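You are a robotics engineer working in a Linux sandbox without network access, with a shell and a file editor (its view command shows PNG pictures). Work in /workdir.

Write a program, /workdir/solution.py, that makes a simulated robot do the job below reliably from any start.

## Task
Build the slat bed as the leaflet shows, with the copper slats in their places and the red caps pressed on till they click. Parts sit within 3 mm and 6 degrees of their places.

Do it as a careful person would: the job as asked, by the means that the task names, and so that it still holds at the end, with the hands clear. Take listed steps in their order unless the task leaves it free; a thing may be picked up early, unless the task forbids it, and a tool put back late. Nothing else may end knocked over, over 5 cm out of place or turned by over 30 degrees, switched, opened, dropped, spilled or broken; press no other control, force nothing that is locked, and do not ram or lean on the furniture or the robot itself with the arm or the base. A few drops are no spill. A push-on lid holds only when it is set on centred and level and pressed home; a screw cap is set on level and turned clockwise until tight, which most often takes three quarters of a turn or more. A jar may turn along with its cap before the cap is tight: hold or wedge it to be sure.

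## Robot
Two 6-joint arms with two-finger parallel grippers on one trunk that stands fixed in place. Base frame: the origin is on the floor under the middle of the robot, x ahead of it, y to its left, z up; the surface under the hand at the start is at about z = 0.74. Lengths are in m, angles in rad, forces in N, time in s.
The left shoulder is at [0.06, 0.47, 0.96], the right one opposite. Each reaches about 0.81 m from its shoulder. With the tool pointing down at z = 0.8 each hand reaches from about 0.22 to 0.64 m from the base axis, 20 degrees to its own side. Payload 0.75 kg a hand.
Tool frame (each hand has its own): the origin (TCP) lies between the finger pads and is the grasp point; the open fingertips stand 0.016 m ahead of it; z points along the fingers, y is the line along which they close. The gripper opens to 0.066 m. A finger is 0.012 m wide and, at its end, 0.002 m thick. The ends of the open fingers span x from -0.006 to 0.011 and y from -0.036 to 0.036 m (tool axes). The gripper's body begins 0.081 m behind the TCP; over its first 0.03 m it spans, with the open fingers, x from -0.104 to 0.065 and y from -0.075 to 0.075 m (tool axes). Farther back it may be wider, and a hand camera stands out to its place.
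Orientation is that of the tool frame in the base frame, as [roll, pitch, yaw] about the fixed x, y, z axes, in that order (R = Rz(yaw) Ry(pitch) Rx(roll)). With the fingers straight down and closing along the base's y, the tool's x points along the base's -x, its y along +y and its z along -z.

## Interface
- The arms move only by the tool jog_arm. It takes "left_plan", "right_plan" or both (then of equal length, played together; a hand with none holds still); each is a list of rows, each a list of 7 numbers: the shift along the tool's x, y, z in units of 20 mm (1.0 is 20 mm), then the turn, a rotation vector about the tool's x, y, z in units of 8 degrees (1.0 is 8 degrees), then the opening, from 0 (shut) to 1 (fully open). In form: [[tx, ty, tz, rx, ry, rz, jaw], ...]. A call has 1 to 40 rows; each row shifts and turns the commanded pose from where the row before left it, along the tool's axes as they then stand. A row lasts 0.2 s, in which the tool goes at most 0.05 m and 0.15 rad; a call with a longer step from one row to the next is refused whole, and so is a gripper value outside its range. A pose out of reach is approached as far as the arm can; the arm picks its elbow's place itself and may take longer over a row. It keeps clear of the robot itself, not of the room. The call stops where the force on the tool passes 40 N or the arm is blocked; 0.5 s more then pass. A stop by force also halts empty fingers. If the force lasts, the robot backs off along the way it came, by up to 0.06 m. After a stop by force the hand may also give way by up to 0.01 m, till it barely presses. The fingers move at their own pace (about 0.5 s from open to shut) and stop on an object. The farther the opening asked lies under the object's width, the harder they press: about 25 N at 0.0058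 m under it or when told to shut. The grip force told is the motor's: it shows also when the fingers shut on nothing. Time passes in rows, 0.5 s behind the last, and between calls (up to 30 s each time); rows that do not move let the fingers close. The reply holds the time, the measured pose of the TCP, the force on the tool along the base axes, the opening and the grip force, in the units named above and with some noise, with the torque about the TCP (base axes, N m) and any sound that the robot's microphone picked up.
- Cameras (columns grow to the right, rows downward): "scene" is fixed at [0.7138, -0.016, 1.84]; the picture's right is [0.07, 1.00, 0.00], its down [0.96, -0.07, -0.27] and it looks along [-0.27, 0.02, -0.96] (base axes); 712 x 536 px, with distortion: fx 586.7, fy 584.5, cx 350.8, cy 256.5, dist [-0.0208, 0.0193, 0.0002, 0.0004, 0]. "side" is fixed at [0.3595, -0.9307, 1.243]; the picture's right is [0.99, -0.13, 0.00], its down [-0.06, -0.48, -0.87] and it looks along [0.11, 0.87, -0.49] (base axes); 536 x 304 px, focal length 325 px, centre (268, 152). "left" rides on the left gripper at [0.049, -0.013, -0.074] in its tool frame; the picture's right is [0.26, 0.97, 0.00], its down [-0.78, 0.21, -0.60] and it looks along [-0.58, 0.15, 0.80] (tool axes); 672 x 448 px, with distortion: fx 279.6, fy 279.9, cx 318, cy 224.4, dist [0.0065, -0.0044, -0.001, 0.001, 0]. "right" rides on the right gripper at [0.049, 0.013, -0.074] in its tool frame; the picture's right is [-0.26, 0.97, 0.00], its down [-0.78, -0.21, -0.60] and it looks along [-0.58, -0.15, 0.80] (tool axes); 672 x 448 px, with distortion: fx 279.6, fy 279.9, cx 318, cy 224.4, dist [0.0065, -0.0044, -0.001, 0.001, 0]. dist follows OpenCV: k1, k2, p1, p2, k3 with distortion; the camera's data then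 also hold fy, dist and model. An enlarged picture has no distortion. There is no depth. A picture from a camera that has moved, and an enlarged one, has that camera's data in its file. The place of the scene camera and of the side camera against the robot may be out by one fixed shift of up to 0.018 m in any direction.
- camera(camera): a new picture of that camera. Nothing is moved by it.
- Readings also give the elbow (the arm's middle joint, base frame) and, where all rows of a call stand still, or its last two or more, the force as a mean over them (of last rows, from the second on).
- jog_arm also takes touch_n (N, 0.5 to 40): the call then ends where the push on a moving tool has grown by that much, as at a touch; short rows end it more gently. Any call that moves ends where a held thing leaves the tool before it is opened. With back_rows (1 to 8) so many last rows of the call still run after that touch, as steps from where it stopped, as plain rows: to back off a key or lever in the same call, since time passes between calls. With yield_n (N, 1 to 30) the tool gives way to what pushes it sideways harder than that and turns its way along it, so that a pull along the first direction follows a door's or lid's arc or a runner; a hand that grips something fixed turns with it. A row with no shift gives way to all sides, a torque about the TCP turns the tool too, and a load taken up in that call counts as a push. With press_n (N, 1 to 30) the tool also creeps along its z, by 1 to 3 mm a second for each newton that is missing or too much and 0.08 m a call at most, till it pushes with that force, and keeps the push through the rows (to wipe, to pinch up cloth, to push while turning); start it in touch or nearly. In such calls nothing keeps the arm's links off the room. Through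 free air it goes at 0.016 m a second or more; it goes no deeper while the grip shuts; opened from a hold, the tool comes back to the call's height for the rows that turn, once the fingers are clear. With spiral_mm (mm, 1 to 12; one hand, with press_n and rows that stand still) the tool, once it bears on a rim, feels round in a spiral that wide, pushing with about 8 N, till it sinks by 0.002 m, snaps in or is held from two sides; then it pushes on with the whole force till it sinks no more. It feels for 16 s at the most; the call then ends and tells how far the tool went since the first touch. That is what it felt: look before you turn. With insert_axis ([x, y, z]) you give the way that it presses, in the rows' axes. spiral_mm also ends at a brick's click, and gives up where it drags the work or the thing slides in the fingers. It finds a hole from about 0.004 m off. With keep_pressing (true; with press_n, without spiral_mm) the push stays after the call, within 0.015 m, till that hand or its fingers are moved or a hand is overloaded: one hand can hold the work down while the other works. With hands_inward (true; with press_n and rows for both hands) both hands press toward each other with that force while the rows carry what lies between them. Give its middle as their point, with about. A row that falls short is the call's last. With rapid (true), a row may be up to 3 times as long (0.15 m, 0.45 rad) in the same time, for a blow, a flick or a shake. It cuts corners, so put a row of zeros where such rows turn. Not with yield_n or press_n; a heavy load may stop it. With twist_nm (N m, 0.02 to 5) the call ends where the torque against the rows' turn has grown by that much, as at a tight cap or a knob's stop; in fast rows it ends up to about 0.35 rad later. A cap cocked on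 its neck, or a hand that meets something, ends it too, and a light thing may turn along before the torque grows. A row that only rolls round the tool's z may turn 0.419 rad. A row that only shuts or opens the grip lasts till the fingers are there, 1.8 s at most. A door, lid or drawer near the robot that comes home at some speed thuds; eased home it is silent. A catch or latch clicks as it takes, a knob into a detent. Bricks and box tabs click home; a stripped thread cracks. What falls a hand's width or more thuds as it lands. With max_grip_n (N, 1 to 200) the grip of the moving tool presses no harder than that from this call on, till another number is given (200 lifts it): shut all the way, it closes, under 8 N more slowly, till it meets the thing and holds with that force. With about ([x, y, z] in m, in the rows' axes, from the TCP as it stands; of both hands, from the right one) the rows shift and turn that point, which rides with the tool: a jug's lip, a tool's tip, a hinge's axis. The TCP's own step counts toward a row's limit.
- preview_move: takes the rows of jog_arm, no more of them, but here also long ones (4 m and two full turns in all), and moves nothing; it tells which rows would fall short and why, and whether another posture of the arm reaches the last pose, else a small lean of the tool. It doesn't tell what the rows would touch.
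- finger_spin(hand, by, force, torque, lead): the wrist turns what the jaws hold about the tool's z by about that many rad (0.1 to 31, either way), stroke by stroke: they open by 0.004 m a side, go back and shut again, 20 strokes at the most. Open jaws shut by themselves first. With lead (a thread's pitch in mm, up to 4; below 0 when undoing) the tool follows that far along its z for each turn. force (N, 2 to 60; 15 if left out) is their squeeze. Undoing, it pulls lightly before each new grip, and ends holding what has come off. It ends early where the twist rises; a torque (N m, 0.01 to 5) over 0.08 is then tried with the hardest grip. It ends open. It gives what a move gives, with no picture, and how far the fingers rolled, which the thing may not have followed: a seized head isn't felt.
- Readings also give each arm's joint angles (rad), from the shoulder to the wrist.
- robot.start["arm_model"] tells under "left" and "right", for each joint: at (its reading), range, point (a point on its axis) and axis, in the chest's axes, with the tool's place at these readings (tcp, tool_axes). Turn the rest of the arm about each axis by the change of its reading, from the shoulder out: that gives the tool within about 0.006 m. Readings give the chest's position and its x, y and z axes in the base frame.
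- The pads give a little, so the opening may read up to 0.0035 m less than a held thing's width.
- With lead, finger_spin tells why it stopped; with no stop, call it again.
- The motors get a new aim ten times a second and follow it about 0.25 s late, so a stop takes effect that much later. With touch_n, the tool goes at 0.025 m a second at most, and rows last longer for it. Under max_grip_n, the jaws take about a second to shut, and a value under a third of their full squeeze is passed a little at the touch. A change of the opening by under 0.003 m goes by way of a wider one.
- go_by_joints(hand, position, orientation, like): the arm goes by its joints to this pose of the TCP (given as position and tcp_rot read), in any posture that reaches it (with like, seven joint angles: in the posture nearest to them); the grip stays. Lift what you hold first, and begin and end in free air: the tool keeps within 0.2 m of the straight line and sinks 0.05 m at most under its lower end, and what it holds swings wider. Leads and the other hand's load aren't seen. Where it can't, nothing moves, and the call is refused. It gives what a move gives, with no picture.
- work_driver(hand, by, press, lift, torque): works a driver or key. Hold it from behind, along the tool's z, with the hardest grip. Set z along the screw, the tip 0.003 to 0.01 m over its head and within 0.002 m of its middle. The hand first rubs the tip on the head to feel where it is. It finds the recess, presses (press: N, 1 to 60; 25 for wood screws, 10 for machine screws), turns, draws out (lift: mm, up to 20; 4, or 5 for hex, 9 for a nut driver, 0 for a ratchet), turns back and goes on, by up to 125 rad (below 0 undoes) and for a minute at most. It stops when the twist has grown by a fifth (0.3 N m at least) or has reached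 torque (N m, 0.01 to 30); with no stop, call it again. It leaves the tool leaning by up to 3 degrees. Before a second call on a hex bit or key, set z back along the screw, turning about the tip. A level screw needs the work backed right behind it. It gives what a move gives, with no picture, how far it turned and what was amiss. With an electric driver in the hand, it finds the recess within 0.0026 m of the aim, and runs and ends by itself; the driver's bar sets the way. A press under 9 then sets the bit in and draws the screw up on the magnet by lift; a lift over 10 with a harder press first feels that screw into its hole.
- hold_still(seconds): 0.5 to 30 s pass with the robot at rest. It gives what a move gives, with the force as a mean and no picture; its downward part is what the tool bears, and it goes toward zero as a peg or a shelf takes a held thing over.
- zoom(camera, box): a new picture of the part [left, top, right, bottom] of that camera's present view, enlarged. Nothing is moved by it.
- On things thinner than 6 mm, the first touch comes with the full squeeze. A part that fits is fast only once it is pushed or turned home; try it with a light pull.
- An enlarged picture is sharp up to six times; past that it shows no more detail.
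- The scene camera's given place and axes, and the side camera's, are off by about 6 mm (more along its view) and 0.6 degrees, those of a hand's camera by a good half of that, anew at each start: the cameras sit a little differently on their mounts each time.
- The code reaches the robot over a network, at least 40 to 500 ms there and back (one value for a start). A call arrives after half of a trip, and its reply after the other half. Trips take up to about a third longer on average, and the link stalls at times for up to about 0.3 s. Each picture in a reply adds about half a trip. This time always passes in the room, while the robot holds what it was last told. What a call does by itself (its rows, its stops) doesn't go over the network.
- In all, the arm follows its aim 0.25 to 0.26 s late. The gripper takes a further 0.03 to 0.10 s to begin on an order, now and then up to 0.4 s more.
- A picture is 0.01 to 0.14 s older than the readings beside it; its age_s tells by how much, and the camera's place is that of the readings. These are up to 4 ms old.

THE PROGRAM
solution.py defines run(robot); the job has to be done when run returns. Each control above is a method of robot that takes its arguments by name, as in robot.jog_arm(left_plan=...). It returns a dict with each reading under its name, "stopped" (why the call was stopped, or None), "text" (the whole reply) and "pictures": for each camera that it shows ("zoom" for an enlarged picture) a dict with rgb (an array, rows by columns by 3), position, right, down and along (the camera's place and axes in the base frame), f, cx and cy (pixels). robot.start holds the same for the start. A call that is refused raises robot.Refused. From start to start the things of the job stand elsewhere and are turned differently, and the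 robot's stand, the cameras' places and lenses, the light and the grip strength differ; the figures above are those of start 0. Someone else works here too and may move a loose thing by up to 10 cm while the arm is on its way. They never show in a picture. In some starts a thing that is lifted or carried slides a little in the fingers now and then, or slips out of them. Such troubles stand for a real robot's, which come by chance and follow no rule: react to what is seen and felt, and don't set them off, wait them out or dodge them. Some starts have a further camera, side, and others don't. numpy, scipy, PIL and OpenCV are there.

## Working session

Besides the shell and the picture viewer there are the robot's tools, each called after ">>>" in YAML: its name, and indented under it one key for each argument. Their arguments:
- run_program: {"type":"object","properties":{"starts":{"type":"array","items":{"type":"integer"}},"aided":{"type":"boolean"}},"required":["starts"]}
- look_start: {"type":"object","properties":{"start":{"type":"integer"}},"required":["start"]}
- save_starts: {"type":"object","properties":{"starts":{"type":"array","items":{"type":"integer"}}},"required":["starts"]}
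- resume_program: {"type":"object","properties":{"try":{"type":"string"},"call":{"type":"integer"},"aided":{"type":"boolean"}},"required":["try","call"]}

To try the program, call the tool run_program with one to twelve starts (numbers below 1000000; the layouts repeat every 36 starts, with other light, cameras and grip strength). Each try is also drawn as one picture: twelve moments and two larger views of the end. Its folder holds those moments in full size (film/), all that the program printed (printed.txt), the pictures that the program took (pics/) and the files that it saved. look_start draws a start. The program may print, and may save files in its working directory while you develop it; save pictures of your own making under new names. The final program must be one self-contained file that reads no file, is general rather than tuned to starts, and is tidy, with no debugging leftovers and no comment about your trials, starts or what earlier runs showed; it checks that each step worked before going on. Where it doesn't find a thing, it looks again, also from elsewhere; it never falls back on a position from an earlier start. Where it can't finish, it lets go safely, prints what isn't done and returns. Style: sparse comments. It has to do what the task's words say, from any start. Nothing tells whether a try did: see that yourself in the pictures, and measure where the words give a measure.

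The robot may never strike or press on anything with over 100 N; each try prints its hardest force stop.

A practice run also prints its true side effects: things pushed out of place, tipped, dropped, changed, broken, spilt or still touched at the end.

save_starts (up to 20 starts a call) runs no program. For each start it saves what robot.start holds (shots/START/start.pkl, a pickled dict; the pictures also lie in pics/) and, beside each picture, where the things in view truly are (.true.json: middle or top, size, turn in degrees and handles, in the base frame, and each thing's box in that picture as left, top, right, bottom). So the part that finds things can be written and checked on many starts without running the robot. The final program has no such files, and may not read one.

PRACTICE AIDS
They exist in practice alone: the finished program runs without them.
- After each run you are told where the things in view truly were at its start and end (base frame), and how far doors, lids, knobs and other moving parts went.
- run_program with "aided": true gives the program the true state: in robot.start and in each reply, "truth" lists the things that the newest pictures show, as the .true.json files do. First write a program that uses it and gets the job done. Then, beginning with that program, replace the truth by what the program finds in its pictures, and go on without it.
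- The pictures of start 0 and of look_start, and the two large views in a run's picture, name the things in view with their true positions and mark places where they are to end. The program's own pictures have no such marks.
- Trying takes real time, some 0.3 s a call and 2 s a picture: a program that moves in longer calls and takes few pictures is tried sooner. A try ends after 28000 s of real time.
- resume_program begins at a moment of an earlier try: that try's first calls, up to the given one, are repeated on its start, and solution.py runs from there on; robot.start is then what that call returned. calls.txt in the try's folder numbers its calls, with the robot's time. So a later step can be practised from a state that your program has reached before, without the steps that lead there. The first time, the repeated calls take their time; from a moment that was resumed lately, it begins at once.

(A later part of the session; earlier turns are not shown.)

```bash
cd /workdir && sed -n 1020,1480p solution.py
```

```text
        if q is None:
            raise Trouble(f"the {self.side} hand cannot reach {T[:3, 3].round(3)}")
        return q

    def drawn_in(self, T):
        """The pose, brought nearer to the shoulder if it lies just out of reach."""
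        inward = (self.shoulder - T[:3, 3]) * (1, 1, 0)
        poses = (pose(d * inward / np.linalg.norm(inward)) @ T for d in np.arange(0, 0.06, 0.003))
        return next((P for P in poses if self.solve(P, 0.002) is not None), T)

    def bodies(self, q=None, opening=None, loaded=True):
        base = self.base.T
        upper, fore, tool = (base @ T for T in links((self.q if q is None else q) + self.joints.error))
        tool = tool @ self.tool.local
        out = gripper(tool, self.opening if opening is None else opening) + [(LINK, fore), (LINK, upper)]
        if self.held and loaded:
            out.append((self.held.shape, tool @ inv(self.T) @ self.held.T))
        return out

    def line(self, *poses, start=None):
        """Postures along straight lines from the tool's pose through these."""
        out = []
        for A, B in zip([self.T if start is None else start, *poses], poses):
            move = untwist(inv(A) @ B)
            length = max(np.linalg.norm(move[:3]), np.linalg.norm(move[3:]) / 5)
            out += [self.need(A @ twist(share * move)) for share in eased(1 + int(np.sqrt(length / 0.002)))]
        return out

    def swing(self, first, last):
        """Postures from one to another, the arm tipped up where anything would hang too low."""
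        steps = 2 + int(np.abs((last - first) * (1.8, 1.8, 1.2, 1, 1, 1)).max() / 0.1)
        floor = min(CRUISE, *(lowest(self.bodies(q)) for q in (first, last)))
        out = []
        for share in eased(steps):
            q = first + share * (last - first)
            for _ in range(3):
                bodies = self.bodies(q)
                short = floor - lowest(bodies)
                if short > MM:
                    q = q - (0, short / max(0.3, np.linalg.norm(bodies[0][1][:2, 3] - self.shoulder[:2])), 0, 0, 0, 0)
            out.append(q)
        return out

    def lead(self, postures):
        """Aims that lead each joint by as much as friction and weight make it trail."""
        at, lag, way, out = self.q, self.q - self.aim, np.zeros(6), []
        for q in postures:
            moving = (abs(q - at) > SLIGHT) | ((q - at) * way > 0)
            way = np.where(moving, np.sign(q - at), way)
            lag = np.where(moving, np.where(way > 0, *trail(q, self.held.kind.weight if self.held else 0)), lag)
            at = np.where(moving, q, at)
            out.append(at - lag)
        return out

    def rows(self, aims):
        """Steps of jog_arm, without the jaw, through the aims. The robot takes them to two decimals."""
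        out = []
        for aim in aims:
            for count in itertools.count(1):
                poses = [links(self.aim + (aim - self.aim) * i / count)[2] for i in range(count + 1)]
                steps = np.array([untwist(inv(A) @ B) for A, B in zip(poses, poses[1:])])
                if (np.linalg.norm(steps.reshape(-1, 2, 3), axis=2) < (0.048, 0.145)).all():
                    break
            for T in poses[1:]:
                row = (untwist(inv(self.command) @ T) / ROW).round(2)
                self.command = self.command @ twist(row * ROW)
                out.append(row.tolist())
            self.aim = aim
        return out

    def miss(self, T, marks):
        """Level and upright distance of points that ride on the tool from where they lie at a pose."""
        error = carry(self.T, marks) - carry(T, marks)
        return np.linalg.norm(error[:, :2], axis=1).max(), abs(error[:, 2]).max()

    def lookout(self, tool):
        """The pose from which the hand looks at a grip before it goes down to it."""
        T = backed(tool, 0.075)
        if self.solve(T) is None:
            T = raised(backed(tool, 0.03), 0.05)
        return self.drawn_in(raised(T, max(0, CRUISE - lowest(gripper(T, FULL_OPENING)))))

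    def viewpoints(self, target, distances, elevations, swings, rolls=(0,)):
        """Postures from which the hand's camera looks between the fingers at the target."""
        eye = self.camera.local[:3, 3]
        sight = (0, 0, -0.005) - eye
        sight /= np.linalg.norm(sight)
        axis = np.cross(sight, (0, 0, 1))
        straighten = twist(np.r_[0, 0, 0, axis / np.linalg.norm(axis) * np.arccos(sight[2])])[:3, :3]
        bearing = np.arctan2(*(target - self.shoulder)[1::-1])
        for distance, elevation, swing, roll in itertools.product(distances, elevations, swings, rolls):
            R = pointing(bearing + np.radians(swing), np.radians(90 - elevation)) @ rot_z(np.radians(roll))
            T = pose(target - distance * R[:, 2] - R @ straighten @ eye, R @ straighten)
            q = self.solve(T, 0.08)
            if q is not None and T[0, 3] > 0.18 and lowest(self.bodies(q, FULL_OPENING)) > CRUISE + 0.015:
                yield q


def gripper(T, opening):
    return [(finger_shape(int(np.ceil(opening / MM))), T), (HAND, T)]


# ---------------------------------------------------------------- grips

LEANS = (-30, -20, -10, 0, 10, 20, 28, 35, 42, 48)

# at: pose of the part, turned as the grip sees it
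Hold = namedtuple("Hold", "cost grip at tool q")


class Grip:
    """A pose of the tool in the frame of a part."""

    def __init__(self, T, spot, cost=0.0):
        self.T, self.spot, self.cost = T, spot, cost
        self.width, self.wide = spot.width * MM, (spot.width + spot.wide) * MM
        self.proper = not spot.roll


@functools.lru_cache(None)
def grips(kind):
    out = []
    for spot in kind.spots:
        for offset, wall, lean in itertools.product(spot.offsets, spot.walls, LEANS):
            R = pointing(spot.heading, np.radians(lean))
            tip = spot.tip - min(R[2] @ (x, 0, 16.5) for x in (-3, 10))
            T = pose(R=rot_x(spot.roll)) @ pose((offset * MM - R[0] @ PAD, wall * MM - R[1] @ PAD, tip * MM), R)
            slant = (2 if spot.push else 0.7) * (lean / 40) ** 2 + 1.5 * (lean > 45)
            off_centre = (offset / 45) ** 2 if kind.shape is not FRAME else 0
            out.append(Grip(T, spot, spot.cost + slant + off_centre))
    return out


def strain(q):
    """Cost of a posture near the ends of the arm's ranges, at full stretch or with a straight wrist."""
    excess = np.maximum(0, [(q[1] - 1.03) / 0.2, (0.9 - q[2]) / 0.2, (0.6 - q[4]) / 0.3,
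                            abs(q[3]) - 1.1, abs(q[5]) - 2.3])
    return excess @ excess


def holds(arm, kind, T, choice):
    """Those of the grips that an arm can reach, and lift from, on a part at a pose."""
    out = []
    for turn in range(kind.turns):
        at = T @ flat(0, 0, 0, 2 * np.pi * turn / kind.turns)
        for grip in choice:
            tool = at @ grip.T
            q = arm.solve(tool, 0.02) if tool[2, 2] < -0.5 else None
            if q is not None and all(arm.solve(P, 0.02) is not None for P in (raised(tool, 0.05), backed(tool, 0.035))):
                out.append(Hold(grip.cost + strain(q) + 6 * tool[2, 1] ** 2, grip, at, tool, q))
    return out


@functools.lru_cache(None)
def grips_agree(first, second, turn):
    """Whether two hands have room on one part."""
    A, B = first.T, flat(0, 0, 0, np.pi * turn) @ second.T
    if abs(A[0, 3] - B[0, 3]) < 0.04 or (A[0, 3] - B[0, 3]) * (A[0, 2] - B[0, 2]) >= 0:
        return False
    return all(gap(gripper(backed(A, i), first.wide), gripper(backed(B, j), 0.03), 0.015) >= 0.015
               for i, j in ((0, 0), (0, 0.04), (0.04, 0)))


# ---------------------------------------------------------------- the robot

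class Cell:
    """Moves the arms, takes pictures and keeps what is known of the table."""

    def __init__(self, robot):
        self.robot, self.world, start = robot, World(), robot.start
        self.arms = [Arm(self.world, start, side) for side in ("left", "right")]
        self.pictures = start["pictures"]
        self.scene = Node(self.world, camera_pose(self.pictures["scene"]), spread((11, 11, 14), 0.6))
        self.lenses = {name: Node(self.world, pose(), spread(0, 0)) for name in ("scene", "left", "right")}
        self.things, self.bounds = [], []
        self.adrift = True
        self.part = None        # the part being worked on

    def other(self, arm):
        return self.arms[arm is self.arms[0]]

    def bodies(self, *but):
        return [thing.body for thing in self.things if thing not in but]

    def arm_bodies(self):
        return [body for arm in self.arms for body in arm.bodies(loaded=False)]

    def fit_to(self, view, things):
        return Fit(view, things, lambda: self.bodies() + (view.arms or self.arm_bodies()))

    def act(self, control, **arguments):
        try:
            reply = control(**arguments)
        except self.robot.Refused as refusal:
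            stopped = str(refusal)
        else:
            stopped = reply["stopped"] or "".join(re.findall(r".*out of reach.*", reply["text"]))
            if self.part and re.search(r"heard:.*(snap|click)", reply["text"]):
                self.part.clicked = True
            for arm in self.arms:
                arm.update(reply)
        if stopped:
            self.adrift = True
            for arm in self.arms:
                arm.aim_at(arm.q)
            raise Trouble(stopped)

    def send(self, aims, wait=0):
        """Plays aims, given for one arm or both, after so many rows that leave time for the jaws."""
        rows = {arm: [[0] * 6] * wait + arm.rows(aims[arm]) for arm in aims}
        count = max(map(len, rows.values())) + 2
        plans = {arm.side + "_plan": [row + [arm.asked / FULL_OPENING] for row in (plan + [[0] * 6] * count)[:count]]
                 for arm, plan in rows.items()}
        for i in range(0, count, 40):
            self.act(self.robot.jog_arm, **{name: plan[i:i + 40] for name, plan in plans.items()})

    def move(self, arm, postures, opening=None):
        if opening is not None:
            arm.asked = opening
        self.send({arm: arm.lead(postures)}, wait=0 if opening is None else 2)
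        if arm.lost:
            raise Trouble(f"the {arm.held.name} is no longer in the hand")

    def jump(self, arm, q):
        """Goes to a posture by the joints, which also makes the commanded pose a known one."""
        T = pose(arm.shoulder) @ links(q)[2]
        angles = [np.arctan2(T[2, 1], T[2, 2]), -np.arcsin(T[2, 0]), yaw_of(T)]
        arm.aim_at(q)
        self.act(self.robot.go_by_joints, hand=arm.side, position=T[:3, 3].tolist(),
                 orientation=list(map(float, angles)), like=np.insert(q * arm.signs, 2, 0).tolist())

    def crowded(self, arm, postures, room=0.02):
        others = self.other(arm).bodies()
        return any(gap(arm.bodies(q), others, room) < room for q in postures[::-2])

    def rise(self, arm):
        """Postures that take the hand, or what it holds, up to where it can travel."""
        short = CRUISE - lowest(arm.bodies())
        if short < 3 * MM:
            return []
        clear = backed(arm.T, min(0.035, short))
        if arm.held or arm.solve(clear) is None:
            clear = arm.drawn_in(raised(arm.T, min(0.045, short)))
        top = raised(clear, arm.T[2, 3] + short + MM - clear[2, 3])
        return arm.line(top) if arm.held and arm.solve(top) is not None else arm.line(clear, arm.drawn_in(top))

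    def passage(self, arm, first, last, room):
        """A swing between two postures that keeps off the other arm, drawn in or turned aside if need be."""
        def detours(q):
            drawn_in = np.r_[q[0], -0.35, 1.95, q[3:]]
            aside = [q + np.r_[turn, -0.1, 0.15, 0, 0, 0] for turn in (0.3, -0.3, 0.6, -0.6)]
            return [[], [(q + drawn_in) / 2], [drawn_in]] + [[via] for via in aside]

        @functools.lru_cache(None)
        def leg(a, b):
            path = arm.swing(np.array(a), np.array(b))
            free = not self.crowded(arm, path, room) and all(gap(arm.bodies(q), bounds) > 0 for q in path[::2])
            return path if free else None

        bounds = self.bounds if all(gap(arm.bodies(q), self.bounds) > 0 for q in (first, last)) else []
        ways = [[first, *out, *back, last] for out in detours(first) for back in detours(last)]
        for stops in sorted(ways, key=lambda w: len(w) / 10 + np.linalg.norm(np.diff(w, axis=0)[:, :3], axis=1).sum()):
            legs = [(tuple(a), tuple(b)) for a, b in zip(stops, stops[1:])]
            if all(leg(*ends) for ends in legs):
                return [q for ends in legs for q in leg(*ends)]
        return None

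    def travel(self, arm, q, then=(), opening=None):
        """Goes up, over to a posture and on along straight lines; an idle other arm makes way."""
        up, onward, other = self.rise(arm), arm.line(*then, start=arm.bodies(q)[0][1]), self.other(arm)
        first = (up or [arm.q])[-1]
        if not (other.held or other.busy or q is arm.rest) and self.crowded(arm, up + arm.swing(first, q) + onward):
            self.travel(other, other.rest)
        path = self.passage(arm, first, q, 0.02) or self.passage(arm, first, q, 0.008)
        if path is None or self.crowded(arm, onward, 0.008):
            raise Trouble("the arms are in each other's way")
        if up and opening is not None:
            self.move(arm, up)
            up = []
        self.move(arm, up + path + onward, opening)

    def choose_rest(self, arm):
        """An arm waits turned outward, as far round as it takes to leave the scene camera's view free."""
        table = corners(np.arange(0.3, 0.7, 0.05), np.arange(-0.65, 0.55, 0.05), [TABLE])
        options = [np.r_[waist * arm.outward, arm.rest[1:]] for waist in (1.45, 1.9, 2.35)]
        arm.rest = min(options, key=lambda q: hidden(self.scene.T[:3, 3], table, arm.bodies(q)).mean() + abs(q[0]) / 15)

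    def park(self):
        for arm in sorted(self.arms, key=lambda a: -a.T[2, 3]):
            if self.adrift or abs(arm.q - arm.rest).max() > 0.1:
                self.travel(arm, arm.rest, opening=None if arm.held else FULL_OPENING)
        if self.adrift:
            for arm in self.arms:
                self.jump(arm, arm.rest)
            self.adrift = False

    def shoot(self, arm=None, focus=None):
        """A picture by the scene camera or a hand's, enlarged around the focus points if any."""
        if any(hand.held for hand in self.arms):        # a part that has caught may still be sliding in
            self.act(self.robot.hold_still, seconds=0.5)
        name = arm.side if arm else "scene"
        lens = self.lenses[name]
        if arm:
            lens.reset(pose(), JITTER, arm.camera)
        else:
            lens.reset(pose(), spread((0.3, 0.3, 1), 0.02), self.scene)
        picture = None
        if focus is not None:
            data, local = self.pictures[name], carry(inv(lens.T), focus)
            size = np.array(data["rgb"].shape[1::-1])
            u = (data["cx"], data["cy"]) + data["f"] * local[:, :2] / np.maximum(local[:, 2:], 0.03)
            half = size / 2 * max(1 / 6, (np.ptp(u, axis=0) / size).max())
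            if (half < 0.4 * size).all():
                middle = np.clip((u.min(0) + u.max(0)) / 2, half, size - half)
                box = np.r_[middle - half, middle + half].tolist()
                picture = self.robot.zoom(camera=name, box=box)["pictures"]["zoom"]
        return View(picture or self.robot.camera(camera=name)["pictures"][name], lens,
                    None if arm else self.arm_bodies())

    def rating(self, fit):
        """The share of its first thing's edges that a fit finds, or 0 if the fit cannot be right."""
        main = fit.things[0]
        shape = main.shape
        middle = carry(fit.T, shape.box.mean(0))
        places = [carry(inv(t.T), middle) for t in self.things if t.shape is shape and t is not main]
        on_twin = any(((at > shape.low - 2 * MM) & (at < shape.high + 2 * MM)).all() for at in places)
        sunk = lowest([(shape, fit.T)]) < TABLE - 4 * MM
        astray = any(t.shape is FRAME and fit.count[t] > 60 and fit.share[t] < 0.35 for t in fit.things)
        return 0 if fit.count[main] < 8 or on_twin or sunk or astray else fit.share[main]

    def match(self, view, things, leeway=(), least=0.45):
        """Fits things to a picture, and takes the result if the first of them is really there.

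        A poor fit is tried again with the leeway: nodes and how much further they may have moved."""
        main, fit = things[0], self.fit_to(view, things)
        for node, sigma in leeway:
            if fit.count[main] >= 8 and self.rating(fit) < main.shape.usual:
                tight = self.world.cov.copy()
                node.loosen(sigma)
                wider = self.fit_to(view, things)
                if self.rating(wider) > max(0.55, self.rating(fit) + 0.13):
                    fit = wider
                else:
                    self.world.cov = tight
        if self.rating(fit) < least:
            return False
        fit.accept()
        return True

    def align(self, part, views):
        """Corrects a long part's place along its length, which only its ends can tell. Returns the correction."""
        node, before, ratings = part.node, self.world.save(), {}
        things = [Thing(part.name, part.shape.crosswise(), node), part]
        shifted = {s: node.local @ flat(s * MM, 0, 0) @ inv(node.local) @ node.nominal for s in range(-104, 105, 8)}
        for shift, node.nominal in shifted.items():
            node.loosen(spread((2.5, 2, 1.5), (0.5, 1.5, 0.5)))
            fits = [self.fit_to(view, things) for view in views]
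            ratings[shift] = 0.15 * (shift == 0) + sum(
                sum(f.share[t] * f.count[t] for f in fits) / (10 + sum(f.count[t] for f in fits)) for t in things)
            self.world.restore(before)
        shift = max(ratings, key=ratings.get)
        node.nominal = shifted[shift]
        return shift * MM

    def around(self, thing, margin=0.02):
        return carry(thing.T, corners(*zip(thing.shape.low - margin, thing.shape.high + margin)))


# ---------------------------------------------------------------- the job

# seat: pose in the frame; entry: height over the seat at which the part begins to go in;
# depth: how far it is lowered from there to see whether it does
Step = namedtuple("Step", "name kind seat entry depth")
# turn: the turn of the part, among those that leave it alike, in which the hand takes it
Leg = namedtuple("Leg", "arm turn end")


def seat(x, y, z, yaw=0.0):
    return flat(x * MM, y * MM, z * MM, yaw)


def leaflet():
    steel = [slot for slot in range(1, 11) if slot not in COPPER_SLOTS]
    slat_base = COMB_BASE + NOTCH_FLOOR
    steps = [Step("pan", PAN, seat(0, 0, FLOOR), 0, 0)]
    steps += [Step("comb", COMB, seat(0, y, COMB_BASE), (BLOCK_TOP - COMB_BASE) * MM, 0.015) for y in (COMB_Y, -COMB_Y)]
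    steps += [Step(name, SLAT, seat(NOTCHES[slot - 1], 0, slat_base, np.pi / 2), (COMB_TOP - NOTCH_FLOOR) * MM, 0.012)
              for name, slots in (("copper slat", COPPER_SLOTS), ("steel slat", steel)) for slot in slots]
    steps += [Step("fence", FENCE, seat(0, y, BLOCK_TOP), (PIN_TOP - BLOCK_TOP) * MM, 0.009) for y in (PIN_Y, -PIN_Y)]
    steps += [Step("cap", CAP, seat(x, y, CAP_REST), (PIN_TOP - CAP_REST) * MM, 0.006)
              for x in (PIN_X, -PIN_X) for y in (PIN_Y, -PIN_Y)]
    return steps


ROUGH = spread((5, 5, 0.3), (0.1, 0.1, 1.5))
ROCKED = spread(1.5, (0.8, 0.5, 0.5))
IN_HOLDER = spread((1.2, 0.5, 0.3), (0.5, 0.1, 0.25))
IN_PADS = spread((1.2, 0.25, 1.2), (0.4, 1.0, 0.25))
SLIP = spread((1.5, 0.05, 1.5), (0.1, 1.5, 0.05))
SETTLE = spread(1.5, (1.5, 0.7, 0.7))
TUMBLED = spread((5, 2, 2), (5, 1.5, 1.5))
EASY = 2.5                      # cost of a route that is neither steep nor far stretched


class Job(Cell):
    def __init__(self, robot):
        super().__init__(robot)
        self.todo = leaflet()
        self.frame = self.tray = self.rack = None
        self.edge = None
        self.tried = Counter()      # the grips used so far in the present step

    # ------------------------------------------------------------ finding things

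    def add(self, name, shape, T, sigma, kind=None, parent=None):
        self.things.append(Thing(name, shape, Node(self.world, T, sigma, parent), kind))
        return self.things[-1]

    def parts(self, name):
        return [t for t in self.things if t.name.endswith(name)]

    def under(self, T):
        """The frame or trays over whose ground a pose lies."""
        return [t for t in self.things if t.kind is None and (abs((inv(t.T) @ T)[:2, 3]) < t.shape.high[:2]).all()]

    def grounded(self, T):
        """The pose set down on the floor of a tray or on the table."""
        on_tray = any(t is not self.frame for t in self.under(T))
        return flat(T[0, 3], T[1, 3], TABLE + TRAY_FLOOR * MM * on_tray, yaw_of(T))

    def contents(self, holder):
        return [t for t in self.things if t.node.parent is holder.node]

    def places(self, thing, view):
        """Where an overview shows what may be the thing, on the table or a tray."""
        twins = [t for t in self.parts(thing.name) if t is not thing and t.T[2, 3] > TABLE - 0.01]
        old, eye = thing.T, view.node.T[:3, 3]
        for T in sorted(candidates(view, thing.name), key=lambda T: np.linalg.norm(T[:2, 3] - old[:2, 3]) > 0.15):
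            ray = (raised(T, 0.012)[:3, 3] - eye) / (T[2, 3] + 0.012 - eye[2])
            if any(distance_to(*t.body, (eye + ray * (t.T[2, 3] + 0.01 - eye[2]))[None], 0.02) < 0.01 for t in twins):
                continue
            if thing.kind:
                T = self.grounded(T @ flat(0, 0, 0, yaw_of(self.tray.T) * (thing.kind is CAP)))
                body = [(thing.shape, raised(T, 0.002))]
                if not self.edge - 0.04 < T[0, 3] < self.bounds[0][1][0, 3] + 0.12 \
                        or gap(body, [self.bounds[0], self.rack.body]) <= 0 \
                        or gap(body, [self.tray.body, self.frame.body], 0.3) >= 0.3:
                    continue
            elif any(t is not thing for t in self.under(T)):
                continue
            ahead = (self.frame.T[:3, 3] - T[:3, 3]) @ T[:3, 1] if thing is self.tray else old[:3, 0] @ T[:3, 0]
            yield T if ahead >= 0 else T @ flat(0, 0, 0, np.pi)

    def locate(self, thing, view, arm):
        """Tries the places where a thing has been and those an overview suggests, each with an enlarged picture."""
        old, parent = thing.node.local, thing.node.parent
        for T, holder in thing.homes + [(T, None) for T in self.places(thing, view)]:
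            thing.node.reset(T, 2 * SETTLE if holder else ROUGH * (1, 1, 1, 1, 1, thing.kind is not CAP), holder)
            if holder is None:
                self.follow(thing, arm.camera if arm else self.scene)
            context = self.contents(thing) + [t for t in self.things if t.node is holder]
```

View /workdir/runs/050_start3030/film.png

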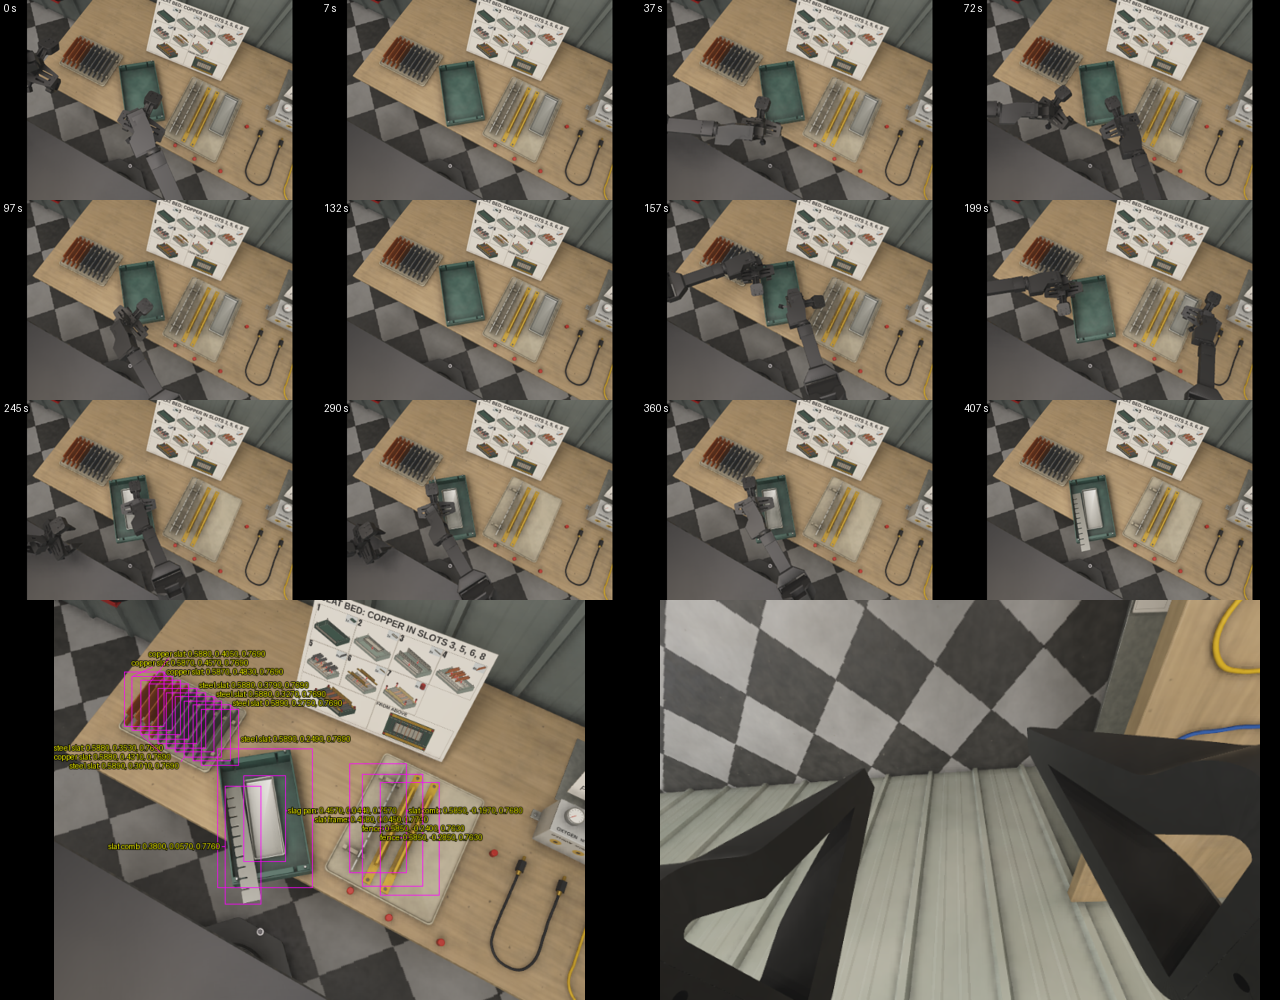

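View /workdir/runs/050_start3035/film.png

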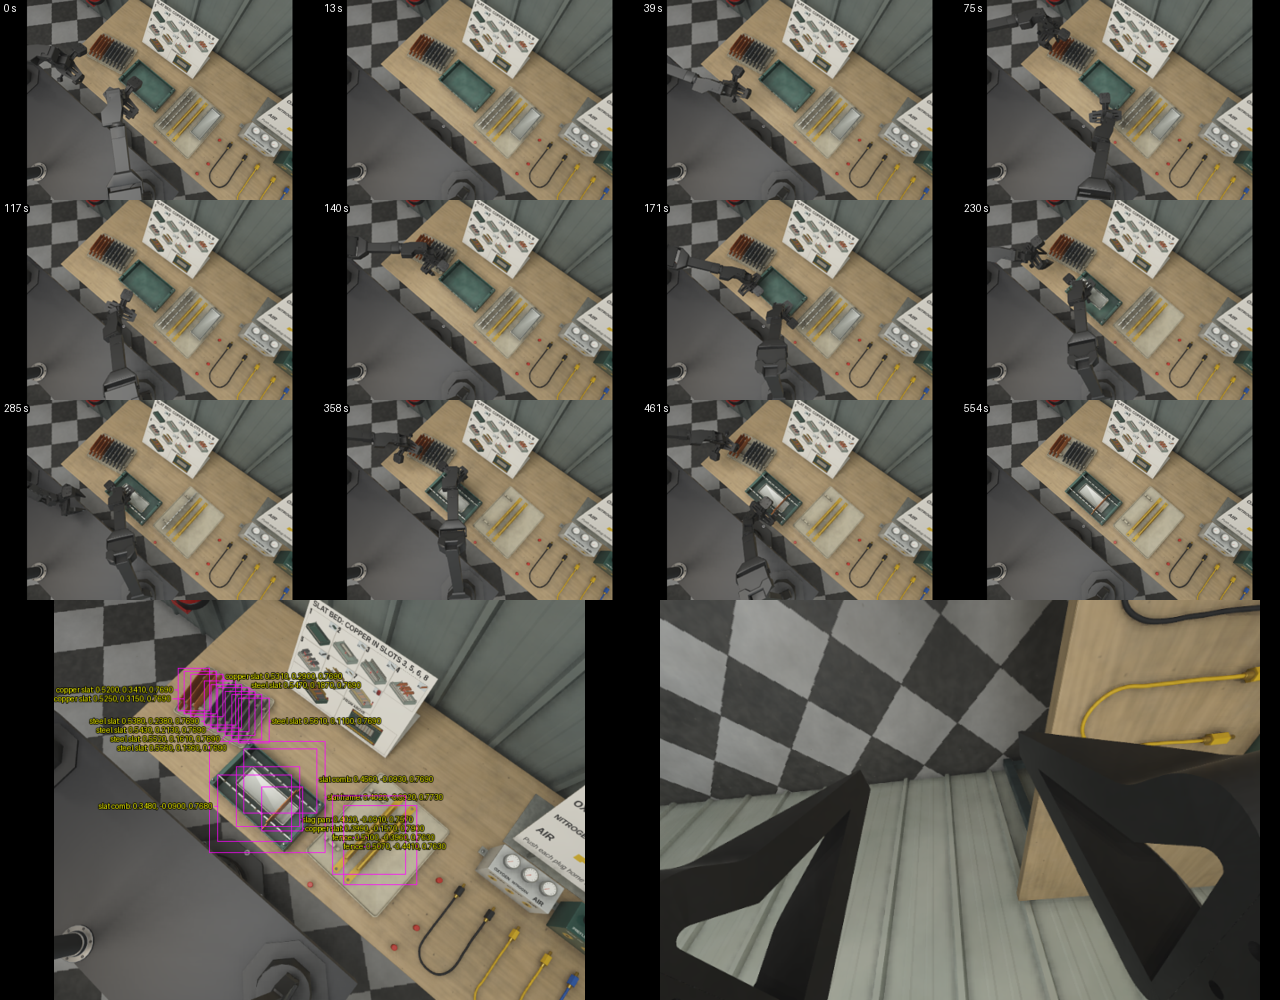

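```bash
cd /workdir && sed -n 1480,1900p solution.py
```

```text
            context = self.contents(thing) + [t for t in self.things if t.node is holder]
            close_up = self.shoot(arm, self.around(thing, 0.03))
            leeway = [] if thing.kind else [(thing.node, 3 * ROUGH)]
            if self.match(close_up, [thing] + context, leeway, 0.48 if thing.kind is PAN else 0.58) \
                    or thing.kind is CAP and holder is None and self.identify(thing, [close_up], T, []):
                return True
        thing.node.reset(old, ROUGH, parent)
        return False

    def follow(self, thing, camera):
        """A place read off a picture shares that camera's error."""
        eye, at, S = camera.T[:3, 3], thing.T[:3, 3], camera.sensitivity()
        shift = S[:3] + np.cross(S[3:].T, at).T
        shift -= np.outer((at - eye) / (at - eye)[2], shift[2])
        shift -= np.outer(np.cross((0, 0, 1), at), S[5])
        G = np.eye(len(self.world.x))
        G[thing.node.slots] += np.linalg.solve(thing.node.axes(), np.vstack([shift, np.zeros((2, len(G))), S[5]]))
        self.world.cov = G @ self.world.cov @ G.T

    def overviews(self):
        """Pictures of the table: by the scene camera, then from above by each free hand."""
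        for _ in range(2):
            self.park()
            yield self.shoot(), None
        for side, arm in itertools.product((0.4, 0.15, 0.6, -0.05), self.arms[::-1]):
            target = np.array([self.edge + 0.28, side * arm.outward, TABLE])
            options = [q for q in arm.viewpoints(target, (0.42, 0.35), (70, 55), (0, -30, 30))
                       if gap(arm.bodies(q), self.bounds) > 0.015]
            if options and not arm.held:
                self.travel(arm, options[0], opening=FULL_OPENING)
                yield self.shoot(arm), arm

    def find(self, *missing):
        for view, arm in self.overviews():
            missing = [thing for thing in missing if not self.locate(thing, view, arm)]
            if not missing:
                return
        raise Trouble(f"cannot find the {missing[0].name}")

    def survey(self):
        away = flat(0, 0, 0)
        for arm in self.arms:
            self.jump(arm, arm.rest)
            self.choose_rest(arm)
        self.adrift = False
        self.park()
        self.edge = Chart(self.shoot(), 0).table_edge()
        self.frame = self.add("frame", FRAME, away, ROUGH)
        self.tray = self.add("tray", TRAY, away, ROUGH)
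        self.rack = self.add("rack", RACK, away, ROUGH)
        for y in TRAY_COMBS:
            self.add("comb", COMB.shape, seat(0, y, HOLDER_FLOOR), IN_HOLDER, COMB, self.tray.node)
        for y in NOTCHES:
            self.add("slat", SLAT.shape, seat(0, y, HOLDER_FLOOR), IN_HOLDER, SLAT, self.rack.node)
        self.find(self.frame, self.tray, self.rack)
        self.bounds = [self.backdrop(self.frame.T[1, 3] - 0.34)]
        self.tell_slats()
        self.find(*(self.add(kind.name, kind.shape, away, ROUGH, kind) for kind in (PAN, FENCE, FENCE)))
        self.close_bounds()

    def backdrop(self, y):
        return BACKDROP, flat(max(t.box()[:, 0].max() for t in self.things) + 0.04, y, TABLE)

    def close_bounds(self):
        """The first bound covers the leaflet behind the frame; beside it, parts may stand farther back."""
        sides = np.concatenate([thing.box()[:, 1] for thing in self.things])
        self.bounds[1:] = [self.backdrop(self.bounds[0][1][1, 3] - BACKDROP.high[1])]
        self.bounds += [(KERB, flat(0, y, TABLE)) for y in (sides.min() - 0.22, sides.max() + 0.22)]

    def find_caps(self):
        self.park()
        self.edge = Chart(self.shoot(), 0).table_edge()
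        self.things = [t for t in self.things if t.kind is not CAP]
        self.find(*(self.add("cap", CAP.shape, flat(0, 0, 0), ROUGH, CAP) for _ in range(4)))
        self.close_bounds()

    def tell_slats(self):
        view = self.shoot(focus=self.around(self.rack))
        top = np.linspace((-0.055, 0, 0.034), (0.055, 0, 0.034), 40)

        def redness(slat):
            colour = view.colour(carry(slat.T, top))
            return np.median(colour[:, 0] - colour[:, 2])

        for rank, slat in enumerate(sorted(self.parts("slat"), key=redness, reverse=True)):
            slat.name = "copper slat" if rank < len(COPPER_SLOTS) else "steel slat"

    def calibrate(self, arm):
        """Looks at known things from the postures in which the arm is least known."""
        supply = min((self.tray, self.rack), key=lambda t: np.linalg.norm(t.T[:3, 3] - arm.shoulder))
        middle = (self.frame.T[:3, 3] + supply.T[:3, 3]) / 2
        options = []
        for distances in ((0.24, 0.33), (0.42,), (0.5,), (0.6,)):
            if len(options) < 15:
                options += [(q, target) for target in (self.frame.T[:3, 3], middle)
                            for q in arm.viewpoints(target + (0, 0, 0.03), distances, (35, 55, 80), range(-60, 61, 30))
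                            if gap(arm.bodies(q), self.bounds) > 0.015]

        def ignorance(option):
            now, arm.joints.q = arm.q, option[0]
            value = doubt(arm.tool, self.frame.node, carry(arm.T, [(0.15, 0, 0), (0, 0.15, 0), (-0.15, 0, 0)]))
            arm.joints.q = now
            return value

        prior, shots = self.world.save(), []
        things = [self.frame, supply] + self.contents(supply) + self.parts("fence")
        for _ in range(min(6, len(options))):
            first = min(options, key=lambda o: strain(o[0]) + abs(o[0][3:]).max() / 3 + (o[1] is middle))
            q, _ = choice = max(options, key=ignorance) if shots else first
            options = [o for o in options if o is not choice]
            self.travel(arm, q)
            shots.append((arm.q, self.shoot(arm)))
            self.match(shots[-1][1], things if shots[1:] else things[:1])

        # A wrong first fit misleads all later ones, so each picture gets its turn to be the first.
        results = [self.replay(arm, prior, shots[i:] + shots[:i], things) for i in range(len(shots))]
        rating, best = max(results, key=lambda r: r[0], default=(0, prior))
        self.world.restore(best if rating > 0.55 else prior)
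        arm.tool.fade(0, FLEX)
        if rating <= 0.55:
            raise Trouble(f"the {arm.side} camera does not make out the frame")

    def replay(self, arm, prior, shots, things):
        """How well pictures taken in earlier postures fit in this order, and the estimate they give."""
        now, ratings = arm.q, []
        self.world.restore(prior)
        for arm.joints.q, view in shots:
            arm.tool.fade(0, FLEX)
            view.node.reset(pose(), JITTER, arm.camera)
            fit = self.fit_to(view, things if ratings else things[:1])
            ratings.append(self.rating(fit) - 0.002 * fit.z @ fit.z)
            if ratings[-1] > 0.5:
                fit.accept()
        arm.joints.q = now
        return np.mean(ratings), self.world.save()

    # ------------------------------------------------------------ planning

    def has_room(self, hold, opening, obstacles, room=1.5 * MM, margin=0.008):
        """Whether the fingers have so much room, and the rest of the hand so much margin."""
        hand = gripper(raised(hold.tool, hold.grip.spot.push / 2 * MM), opening)
        return lowest(hand) > TABLE + 1.5 * MM and gap(hand[1:], obstacles, margin) >= margin \
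            and gap(hand[:1], obstacles, 0.002) >= room

    def route(self, part, goal, start=None, limit=np.inf):
        """The legs that take a part to a pose: one, or two with a handover. No goal: just a handover."""
        kind, obstacles = part.kind, self.bodies(part) + self.bounds
        holder = next((arm for arm in self.arms if arm.held is part and start is None), None)
        starts, ends, verdicts = {}, {}, {}
        for arm in self.arms:
            choice = grips(kind)
            if arm is holder:
                choice = [Grip(inv(part.T) @ arm.T, arm.grip.spot)]
                starts[arm] = [Hold(0, choice[0], part.T, arm.T, arm.q)]
                verdicts[id(starts[arm][0])] = True
            else:
                starts[arm] = [] if holder else holds(arm, kind, righted(part.T) if start is None else start, choice)
            choice = [grip for grip in choice if grip.proper or goal is not None and goal[2, 2] < 0.5]
            if goal is None:
                ends[arm] = [Hold(grip.cost, grip, None, None, arm.rest) for grip in choice]
            else:
                ends[arm] = holds(arm, kind, goal, choice)

        def free(hold, opening):
            if id(hold) not in verdicts:
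                verdicts[id(hold)] = hold.tool is None or self.has_room(hold, opening, obstacles)
            return verdicts[id(hold)]

        firsts = sorted(itertools.chain(*starts.values()), key=lambda hold: hold.cost)
        if kind is CAP and start is None and not any(free(hold, hold.grip.wide) for hold in firsts):
            verdicts.update({id(hold): self.has_room(hold, hold.grip.wide, obstacles, MM, 2 * MM) for hold in firsts})
        options = [(a.cost + b.cost + 0.08 * abs(a.q - b.q).max(), arm, a, arm, b) for arm in self.arms
                   for a in starts[arm] for b in ends[arm] if a.grip is b.grip and goal is not None]
        if kind is not CAP:
            options += [(a.cost + b.cost + 2.5, arm, a, self.other(arm), b)
                        for arm in self.arms for a in starts[arm] for b in ends[self.other(arm)]]
        tries, shunned = itertools.count(), Counter({key: count - 1 for key, count in self.tried.items()})
        options.sort(key=lambda o: o[0] + shunned[o[1], o[2].grip] + shunned[o[3], o[4].grip])
        for cost, giver, first, taker, last in options:
            if cost > limit or not (free(first, first.grip.wide) and free(last, last.grip.width + kind.slack * MM)):
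                continue
            taken = inv(part.T) @ first.at
            if giver is taker:
                return [Leg(giver, taken, last)]
            for turn in (0, 1):
                if grips_agree(first.grip, last.grip, turn) and next(tries) < 60:
                    if meeting := self.meeting(giver, first, taker, last, turn):
                        return [Leg(giver, taken, meeting), Leg(taker, flat(0, 0, 0, np.pi * turn), last)]
        return None

    def meeting(self, giver, first, taker, last, turn):
        """How the giver holds a part out so that the taker can reach its grip."""
        options, tilt = [], pose(R=rot_x(-first.grip.spot.roll / 2))
        for x, y, yaw in itertools.product((0.32, 0.39), (-0.08, 0, 0.08), np.radians(range(0, 360, 30))):
            pair = []
            for arm, hold, k in ((giver, first, 0), (taker, last, turn)):
                at = flat(x, y, CRUISE + 0.01, yaw) @ tilt @ flat(0, 0, 0, np.pi * k)
                tool = at @ hold.grip.T
                q = arm.solve(tool, 0.08)
                if q is None or arm.solve(backed(tool, 0.09), 0.02) is None:
                    break
                pair.append(Hold(strain(q) + 0.1 * abs(q - hold.q).max(), hold.grip, at, tool, q))
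            else:
                options.append(pair)
        for a, b in sorted(options, key=lambda pair: pair[0].cost + pair[1].cost)[:6]:
            apart = gap(giver.bodies(a.q, a.grip.wide, False), taker.bodies(b.q, 0.03, False), 0.015)
            if a.cost + b.cost < 2 and apart >= 0.015:
                return a
        return None

    def free_spots(self, keep_clear=()):
        """Places on the table or the trays where a cap can stand with room for the fingers."""
        ring = np.array(circle(0, 0, 0.003, 0.028, 12) + circle(0, 0, 0.003, 0.014, 6) + [(0, 0, 0.003)])
        outer = np.array(circle(0, 0, 0.03, 0.04, 16))
        span = np.vstack([self.tray.box(), self.rack.box()])
        bodies = self.bodies() + self.bounds + list(keep_clear)
        for x in np.arange(self.edge + 0.03, span[:, 0].max(), 0.02):
            for y in np.arange(span[:, 1].min(), span[:, 1].max(), 0.02):
                T = self.grounded(flat(x, y, TABLE))
                points = carry(T, np.vstack([ring, outer]))
                if all(distance_to(*body, points, 0.002) >= 0.002 for body in bodies):
                    yield T

    # ------------------------------------------------------------ taking and putting

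    def neighbours(self, part):
        holder = next((t for t in self.things if t.node is part.node.parent), None)
        if holder is None:
            return []
        near = [t for t in self.contents(holder) if t is not part and gap([t.body], [part.body], 0.04) < 0.04]
        return [holder] + near

    def poise(self, arm, thing, grip):
        """Looks at a thing from above the grip."""
        self.travel(arm, arm.need(arm.lookout(thing.T @ grip)), opening=FULL_OPENING)
        giver = self.other(arm)
        if giver.held is thing:
            node, sigma = giver.pads, SLIP
        else:
            upright = abs(thing.T[2, :3])
            shift = (1, 0.5, 0.2) if thing.node.parent else 1.5 - 1.3 * upright
            node, sigma = thing.node, spread(shift, 0.1 + 0.2 * upright)
        node.loosen(sigma)
        if not self.match(self.shoot(arm), [thing] + self.neighbours(thing), [(node, 4 * sigma)]):
            raise Trouble(f"the {thing.name} is not where it was")

    def grasp(self, arm, thing, turn, grip):
        tool, spot, up = thing.T @ turn @ grip.T, grip.spot, rot_x(grip.spot.roll)[:, 2]
        depth = ((thing.shape.box @ up).max() - spot.tip * MM + 0.005) / -(grip.T[:3, 2] @ up)
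        self.move(arm, arm.line(backed(tool, depth), raised(tool, -spot.push * MM)), grip.wide)
        if max(arm.miss(tool, [PAD])) > 5 * MM:
            raise Trouble(f"the fingers do not get down to the {thing.name}")
        self.move(arm, [], 0)
        if not max(0.8 * MM, grip.width - 3.5 * MM) < arm.opening < grip.width + 2.5 * MM:
            raise Trouble(f"the fingers missed the {thing.name}")

    def take(self, arm, part, turn, grip):
        giver = self.other(arm)
        self.poise(arm, part, turn @ grip.T)
        if giver.held is not part:
            part.homes = [(part.node.local, part.node.parent)]
        self.grasp(arm, part, turn, grip)
        slide = untwist(inv(part.T @ turn @ grip.T) @ arm.T) * (1, 0, 1, 0, 1, 0)
        arm.pads.reset(pose(PAD), IN_PADS if grip.proper else 2 * IN_PADS, arm.tool)
        part.node.reset(inv(grip.T @ twist(slide) @ pose(PAD)), spread(0, 0), arm.pads)
        arm.held, arm.grip, part.clicked = part, grip, False
        if giver.held is part:
            giver.held = None
            self.move(giver, [], giver.grip.wide)
            self.move(giver, giver.line(backed(giver.T, 0.08)))

    def fetch(self, part, legs):
        """Takes a part and hands it on if need be. Returns the hand that then has it."""
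        self.part = part
        self.tried.update((leg.arm, leg.end.grip) for leg in legs)
        for arm, turn, end in legs:
            if arm.held is not part:
                self.take(arm, part, turn, end.grip)
            if arm is not legs[-1].arm:
                self.travel(arm, end.q)
        return arm

    def release(self, arm, holder=None):
        part, arm.held = arm.held, None
        part.node.reset(part.T if holder is None else inv(holder.T) @ part.T, SETTLE, holder)
        self.move(arm, [], arm.grip.width + part.kind.slack * MM)

    def watch(self, watcher, part, normal, elevations=(18, 28, 40)):
        """Posts a free hand where its camera has a good view of one side of a part."""
        worker = self.other(watcher)
        busy, marks = worker.bodies(), carry(part.T, part.shape.skin[::max(1, len(part.shape.skin) // 40)])
        target, solid = marks.mean(0), worker.bodies(loaded=False) + self.bodies(part)

        def merit(q):
            own = watcher.bodies(q, FULL_OPENING)
            camera = own[0][1] @ watcher.camera.local
            local, sight = carry(inv(camera), marks), target - camera[:3, 3]
            in_view = (abs(local[:, :2]) < local[:, 2:] * (1.0, 0.7)).all(1)
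            seen = in_view & ~hidden(camera[:3, 3], marks, solid + own[:1])
            distance = np.linalg.norm(sight)
            return seen.mean() * (0.3 + abs(sight @ normal) / distance) / np.sqrt(distance)

        options = watcher.viewpoints(target, (0.27, 0.35, 0.45), elevations, (-75, -50, -25, 0, 25, 50))
        ranked = sorted([(merit(q) - 0.3 * strain(q), q) for q in options] + [(1.35 * merit(watcher.q), None)],
                        key=lambda o: -o[0])
        for _, q in ranked:
            if q is None:
                return self.move(watcher, [], FULL_OPENING) if watcher.asked < FULL_OPENING else None
            if gap(watcher.bodies(q, FULL_OPENING), busy + self.bounds, 0.04) >= 0.04 \
                    and not self.crowded(watcher, watcher.swing(watcher.q, q)):
                return self.travel(watcher, q, opening=FULL_OPENING)

    def inspect(self, arm, part):
        """Measures a part against the frame, with as many cameras as it takes."""
        context = [self.frame] + [t for t in self.contents(self.frame) if t.kind in (COMB, FENCE) and t is not part]
        focus, seen = self.around(part, 0.045 if part.kind is CAP else 0.025), 0
        node, sigma = (arm.pads, SLIP) if arm.held else (part.node, SETTLE)
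        node.loosen(sigma)
        for camera, box in ((self.other(arm), focus), (arm, None), (None, focus)):
            seen += self.match(self.shoot(camera, box), [part] + context, [(node, 2.5 * sigma), (node, 6 * sigma)])
            if seen > 1 and doubt(part.node, self.frame.node, part.box()) < 0.45 * MM:
                break
        if not seen:
            raise Trouble(f"lost sight of the {part.name}")

    def offsets(self, part, goal):
        """How far the lower corners of a part lie from a pose in the frame: along, across and over it."""
        ends = part.shape.box[::2] * (part.kind is not CAP, part.kind is PAN, 0)
        return carry(inv(goal) @ inv(self.frame.T) @ part.T, ends) - ends

    def sits(self, part, step):
        """Whether a part lies in a step's seat. Nothing guides the pan, so its middle is held to a closer limit."""
        offsets = min((self.offsets(part, step.seat @ flat(0, 0, 0, yaw)) for yaw in (0, np.pi)), key=np.linalg.norm)
        centred = step.kind is not PAN or np.linalg.norm(offsets.mean(0)) < (1.4 + 0.15 * sum(self.tried.values())) * MM
        return centred and abs(offsets).max() < 2.5 * MM and all(arm.held is not part for arm in self.arms)

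    def check_hold(self, arm, part):
        """A part that lay loose may have been pushed along its length just before the fingers shut on it."""
        self.watch(self.other(arm), part, part.T[:3, 1])
        views = [self.shoot(camera, self.around(part, 0.1)) for camera in (self.other(arm), None)]
        for view in views:
            self.match(view, [self.frame])
        if self.align(part, views):
            arm.pads.loosen(3 * SLIP)
            for view in views:
                self.match(view, [part])
            raise Trouble(f"the {part.name} is held at another place than was meant")

    def insert(self, arm, step, goal):
        """Lowers the held part into its seat; where it catches, lifts it and aims off by what it missed."""
        part, aim = arm.held, np.zeros(6)

        def tool_at(height):
            return self.frame.T @ raised(goal @ twist(aim), height) @ inv(part.T) @ arm.T

        hover, engaged = step.entry + 0.014, max(0, step.entry - step.depth)
        over = arm.need(arm.drawn_in(tool_at(max(hover, CRUISE - (self.frame.T @ goal)[2, 3]))))
        if part.kind is not CAP and part.homes[0][1] is None:
            self.travel(arm, over)
            self.check_hold(arm, part)
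        self.travel(arm, over, [tool_at(hover)])
        self.watch(self.other(arm), part, part.T[:3, 1])
        part.homes.append((goal, self.frame.node))
        for tries in range(8):
            self.inspect(arm, part)
            way = [tool_at(step.entry + 0.004), tool_at(engaged)]
            if tries and step.kind is CAP:      # rubbed round on its pin, a cap finds the way on
                way += [pose(point) @ way[1] for point in circle(0, 0, 0, 3 * MM, 8)] + [tool_at(-3 * MM)]
            self.move(arm, arm.line(*way))
            self.inspect(arm, part)
            offsets, miss = self.offsets(part, goal), untwist(inv(self.frame.T @ goal) @ part.T)
            if offsets[:, 2].max() < engaged + max(0.002, step.depth / 2) \
                    and abs(offsets[:, :2]).max() < (3 if step.entry else 1.6) * MM:
                home = raised(arm.T, -offsets[:, 2].mean() - 1.5 * MM)
                if step.entry:
                    self.move(arm, arm.line(home))
                if arm.miss(home, [PAD])[1] < 6 * MM or step.kind is CAP:
                    return self.release(arm, self.frame.node)
            miss[0] -= np.clip(miss[4] / np.radians(2), -1, 1) * MM
            aim = np.clip(aim - miss * (0.6, 0.6, 0, 0, 0, 0.5), -spread(4, 1), spread(4, 1))
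            self.move(arm, arm.line(raised(arm.T, 0.01), tool_at(hover)))
        raise Trouble(f"the {part.name} does not go in")

    def set_down(self, arm, T):
        part = arm.held
        tool = T @ inv(part.T) @ arm.T
        over = arm.drawn_in(raised(tool, CRUISE - T[2, 3]))
        self.travel(arm, arm.need(over), [raised(tool, 0.01), raised(tool, -2 * MM)])
        if arm.miss(tool, [PAD])[1] > 7 * MM:
            raise Trouble(f"the {part.name} does not get down to the table")
        self.release(arm)
        part.node.reset(self.grounded(part.T) if T[2, 2] > 0.5 else T, ROUGH / 2)

    def put(self, part, T):
        """Sets a part down in a pose, if there is a way."""
        if legs := self.route(part, T):
            self.set_down(self.fetch(part, legs), legs[-1].end.at)
        return bool(legs)

    def stand_up(self, slat):
        """Pinches the end of a slat that leans on its neighbour, which brings it upright over its foot."""
        foot = flat(*slat.T[:3, 3], yaw_of(slat.T))
        aside = 0.01 * (slat.T[:3, 2] @ foot[:3, 1]) * foot[:3, 1]
        play, obstacles = 2 * np.linalg.norm(aside), self.bodies() + self.bounds
        options = [(hold.cost - room / MM, arm, hold) for arm in self.arms
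                   for hold in holds(arm, SLAT_END, pose(aside) @ foot, grips(SLAT_END))
                   for room in (1.5 * MM, 0, -1.5 * MM) if self.has_room(hold, hold.grip.wide + play, obstacles, room)]
        if not options:
            raise Trouble("a fallen slat is out of reach")
        _, arm, hold = min(options, key=lambda o: o[0])
        grip = inv(slat.T) @ hold.tool
        self.poise(arm, slat, grip)
        tool = slat.T @ grip
        self.move(arm, arm.line(backed(tool, 0.045), tool), hold.grip.wide + play)
        for share in (0.5, 1):
            self.move(arm, arm.line(pose(-share * aside) @ tool), hold.grip.wide + (1 - share) * play)
        self.move(arm, [], 0)
        self.move(arm, [], hold.grip.wide)
        slat.node.reset(foot, SETTLE)
        self.part = slat
        self.recover()
```

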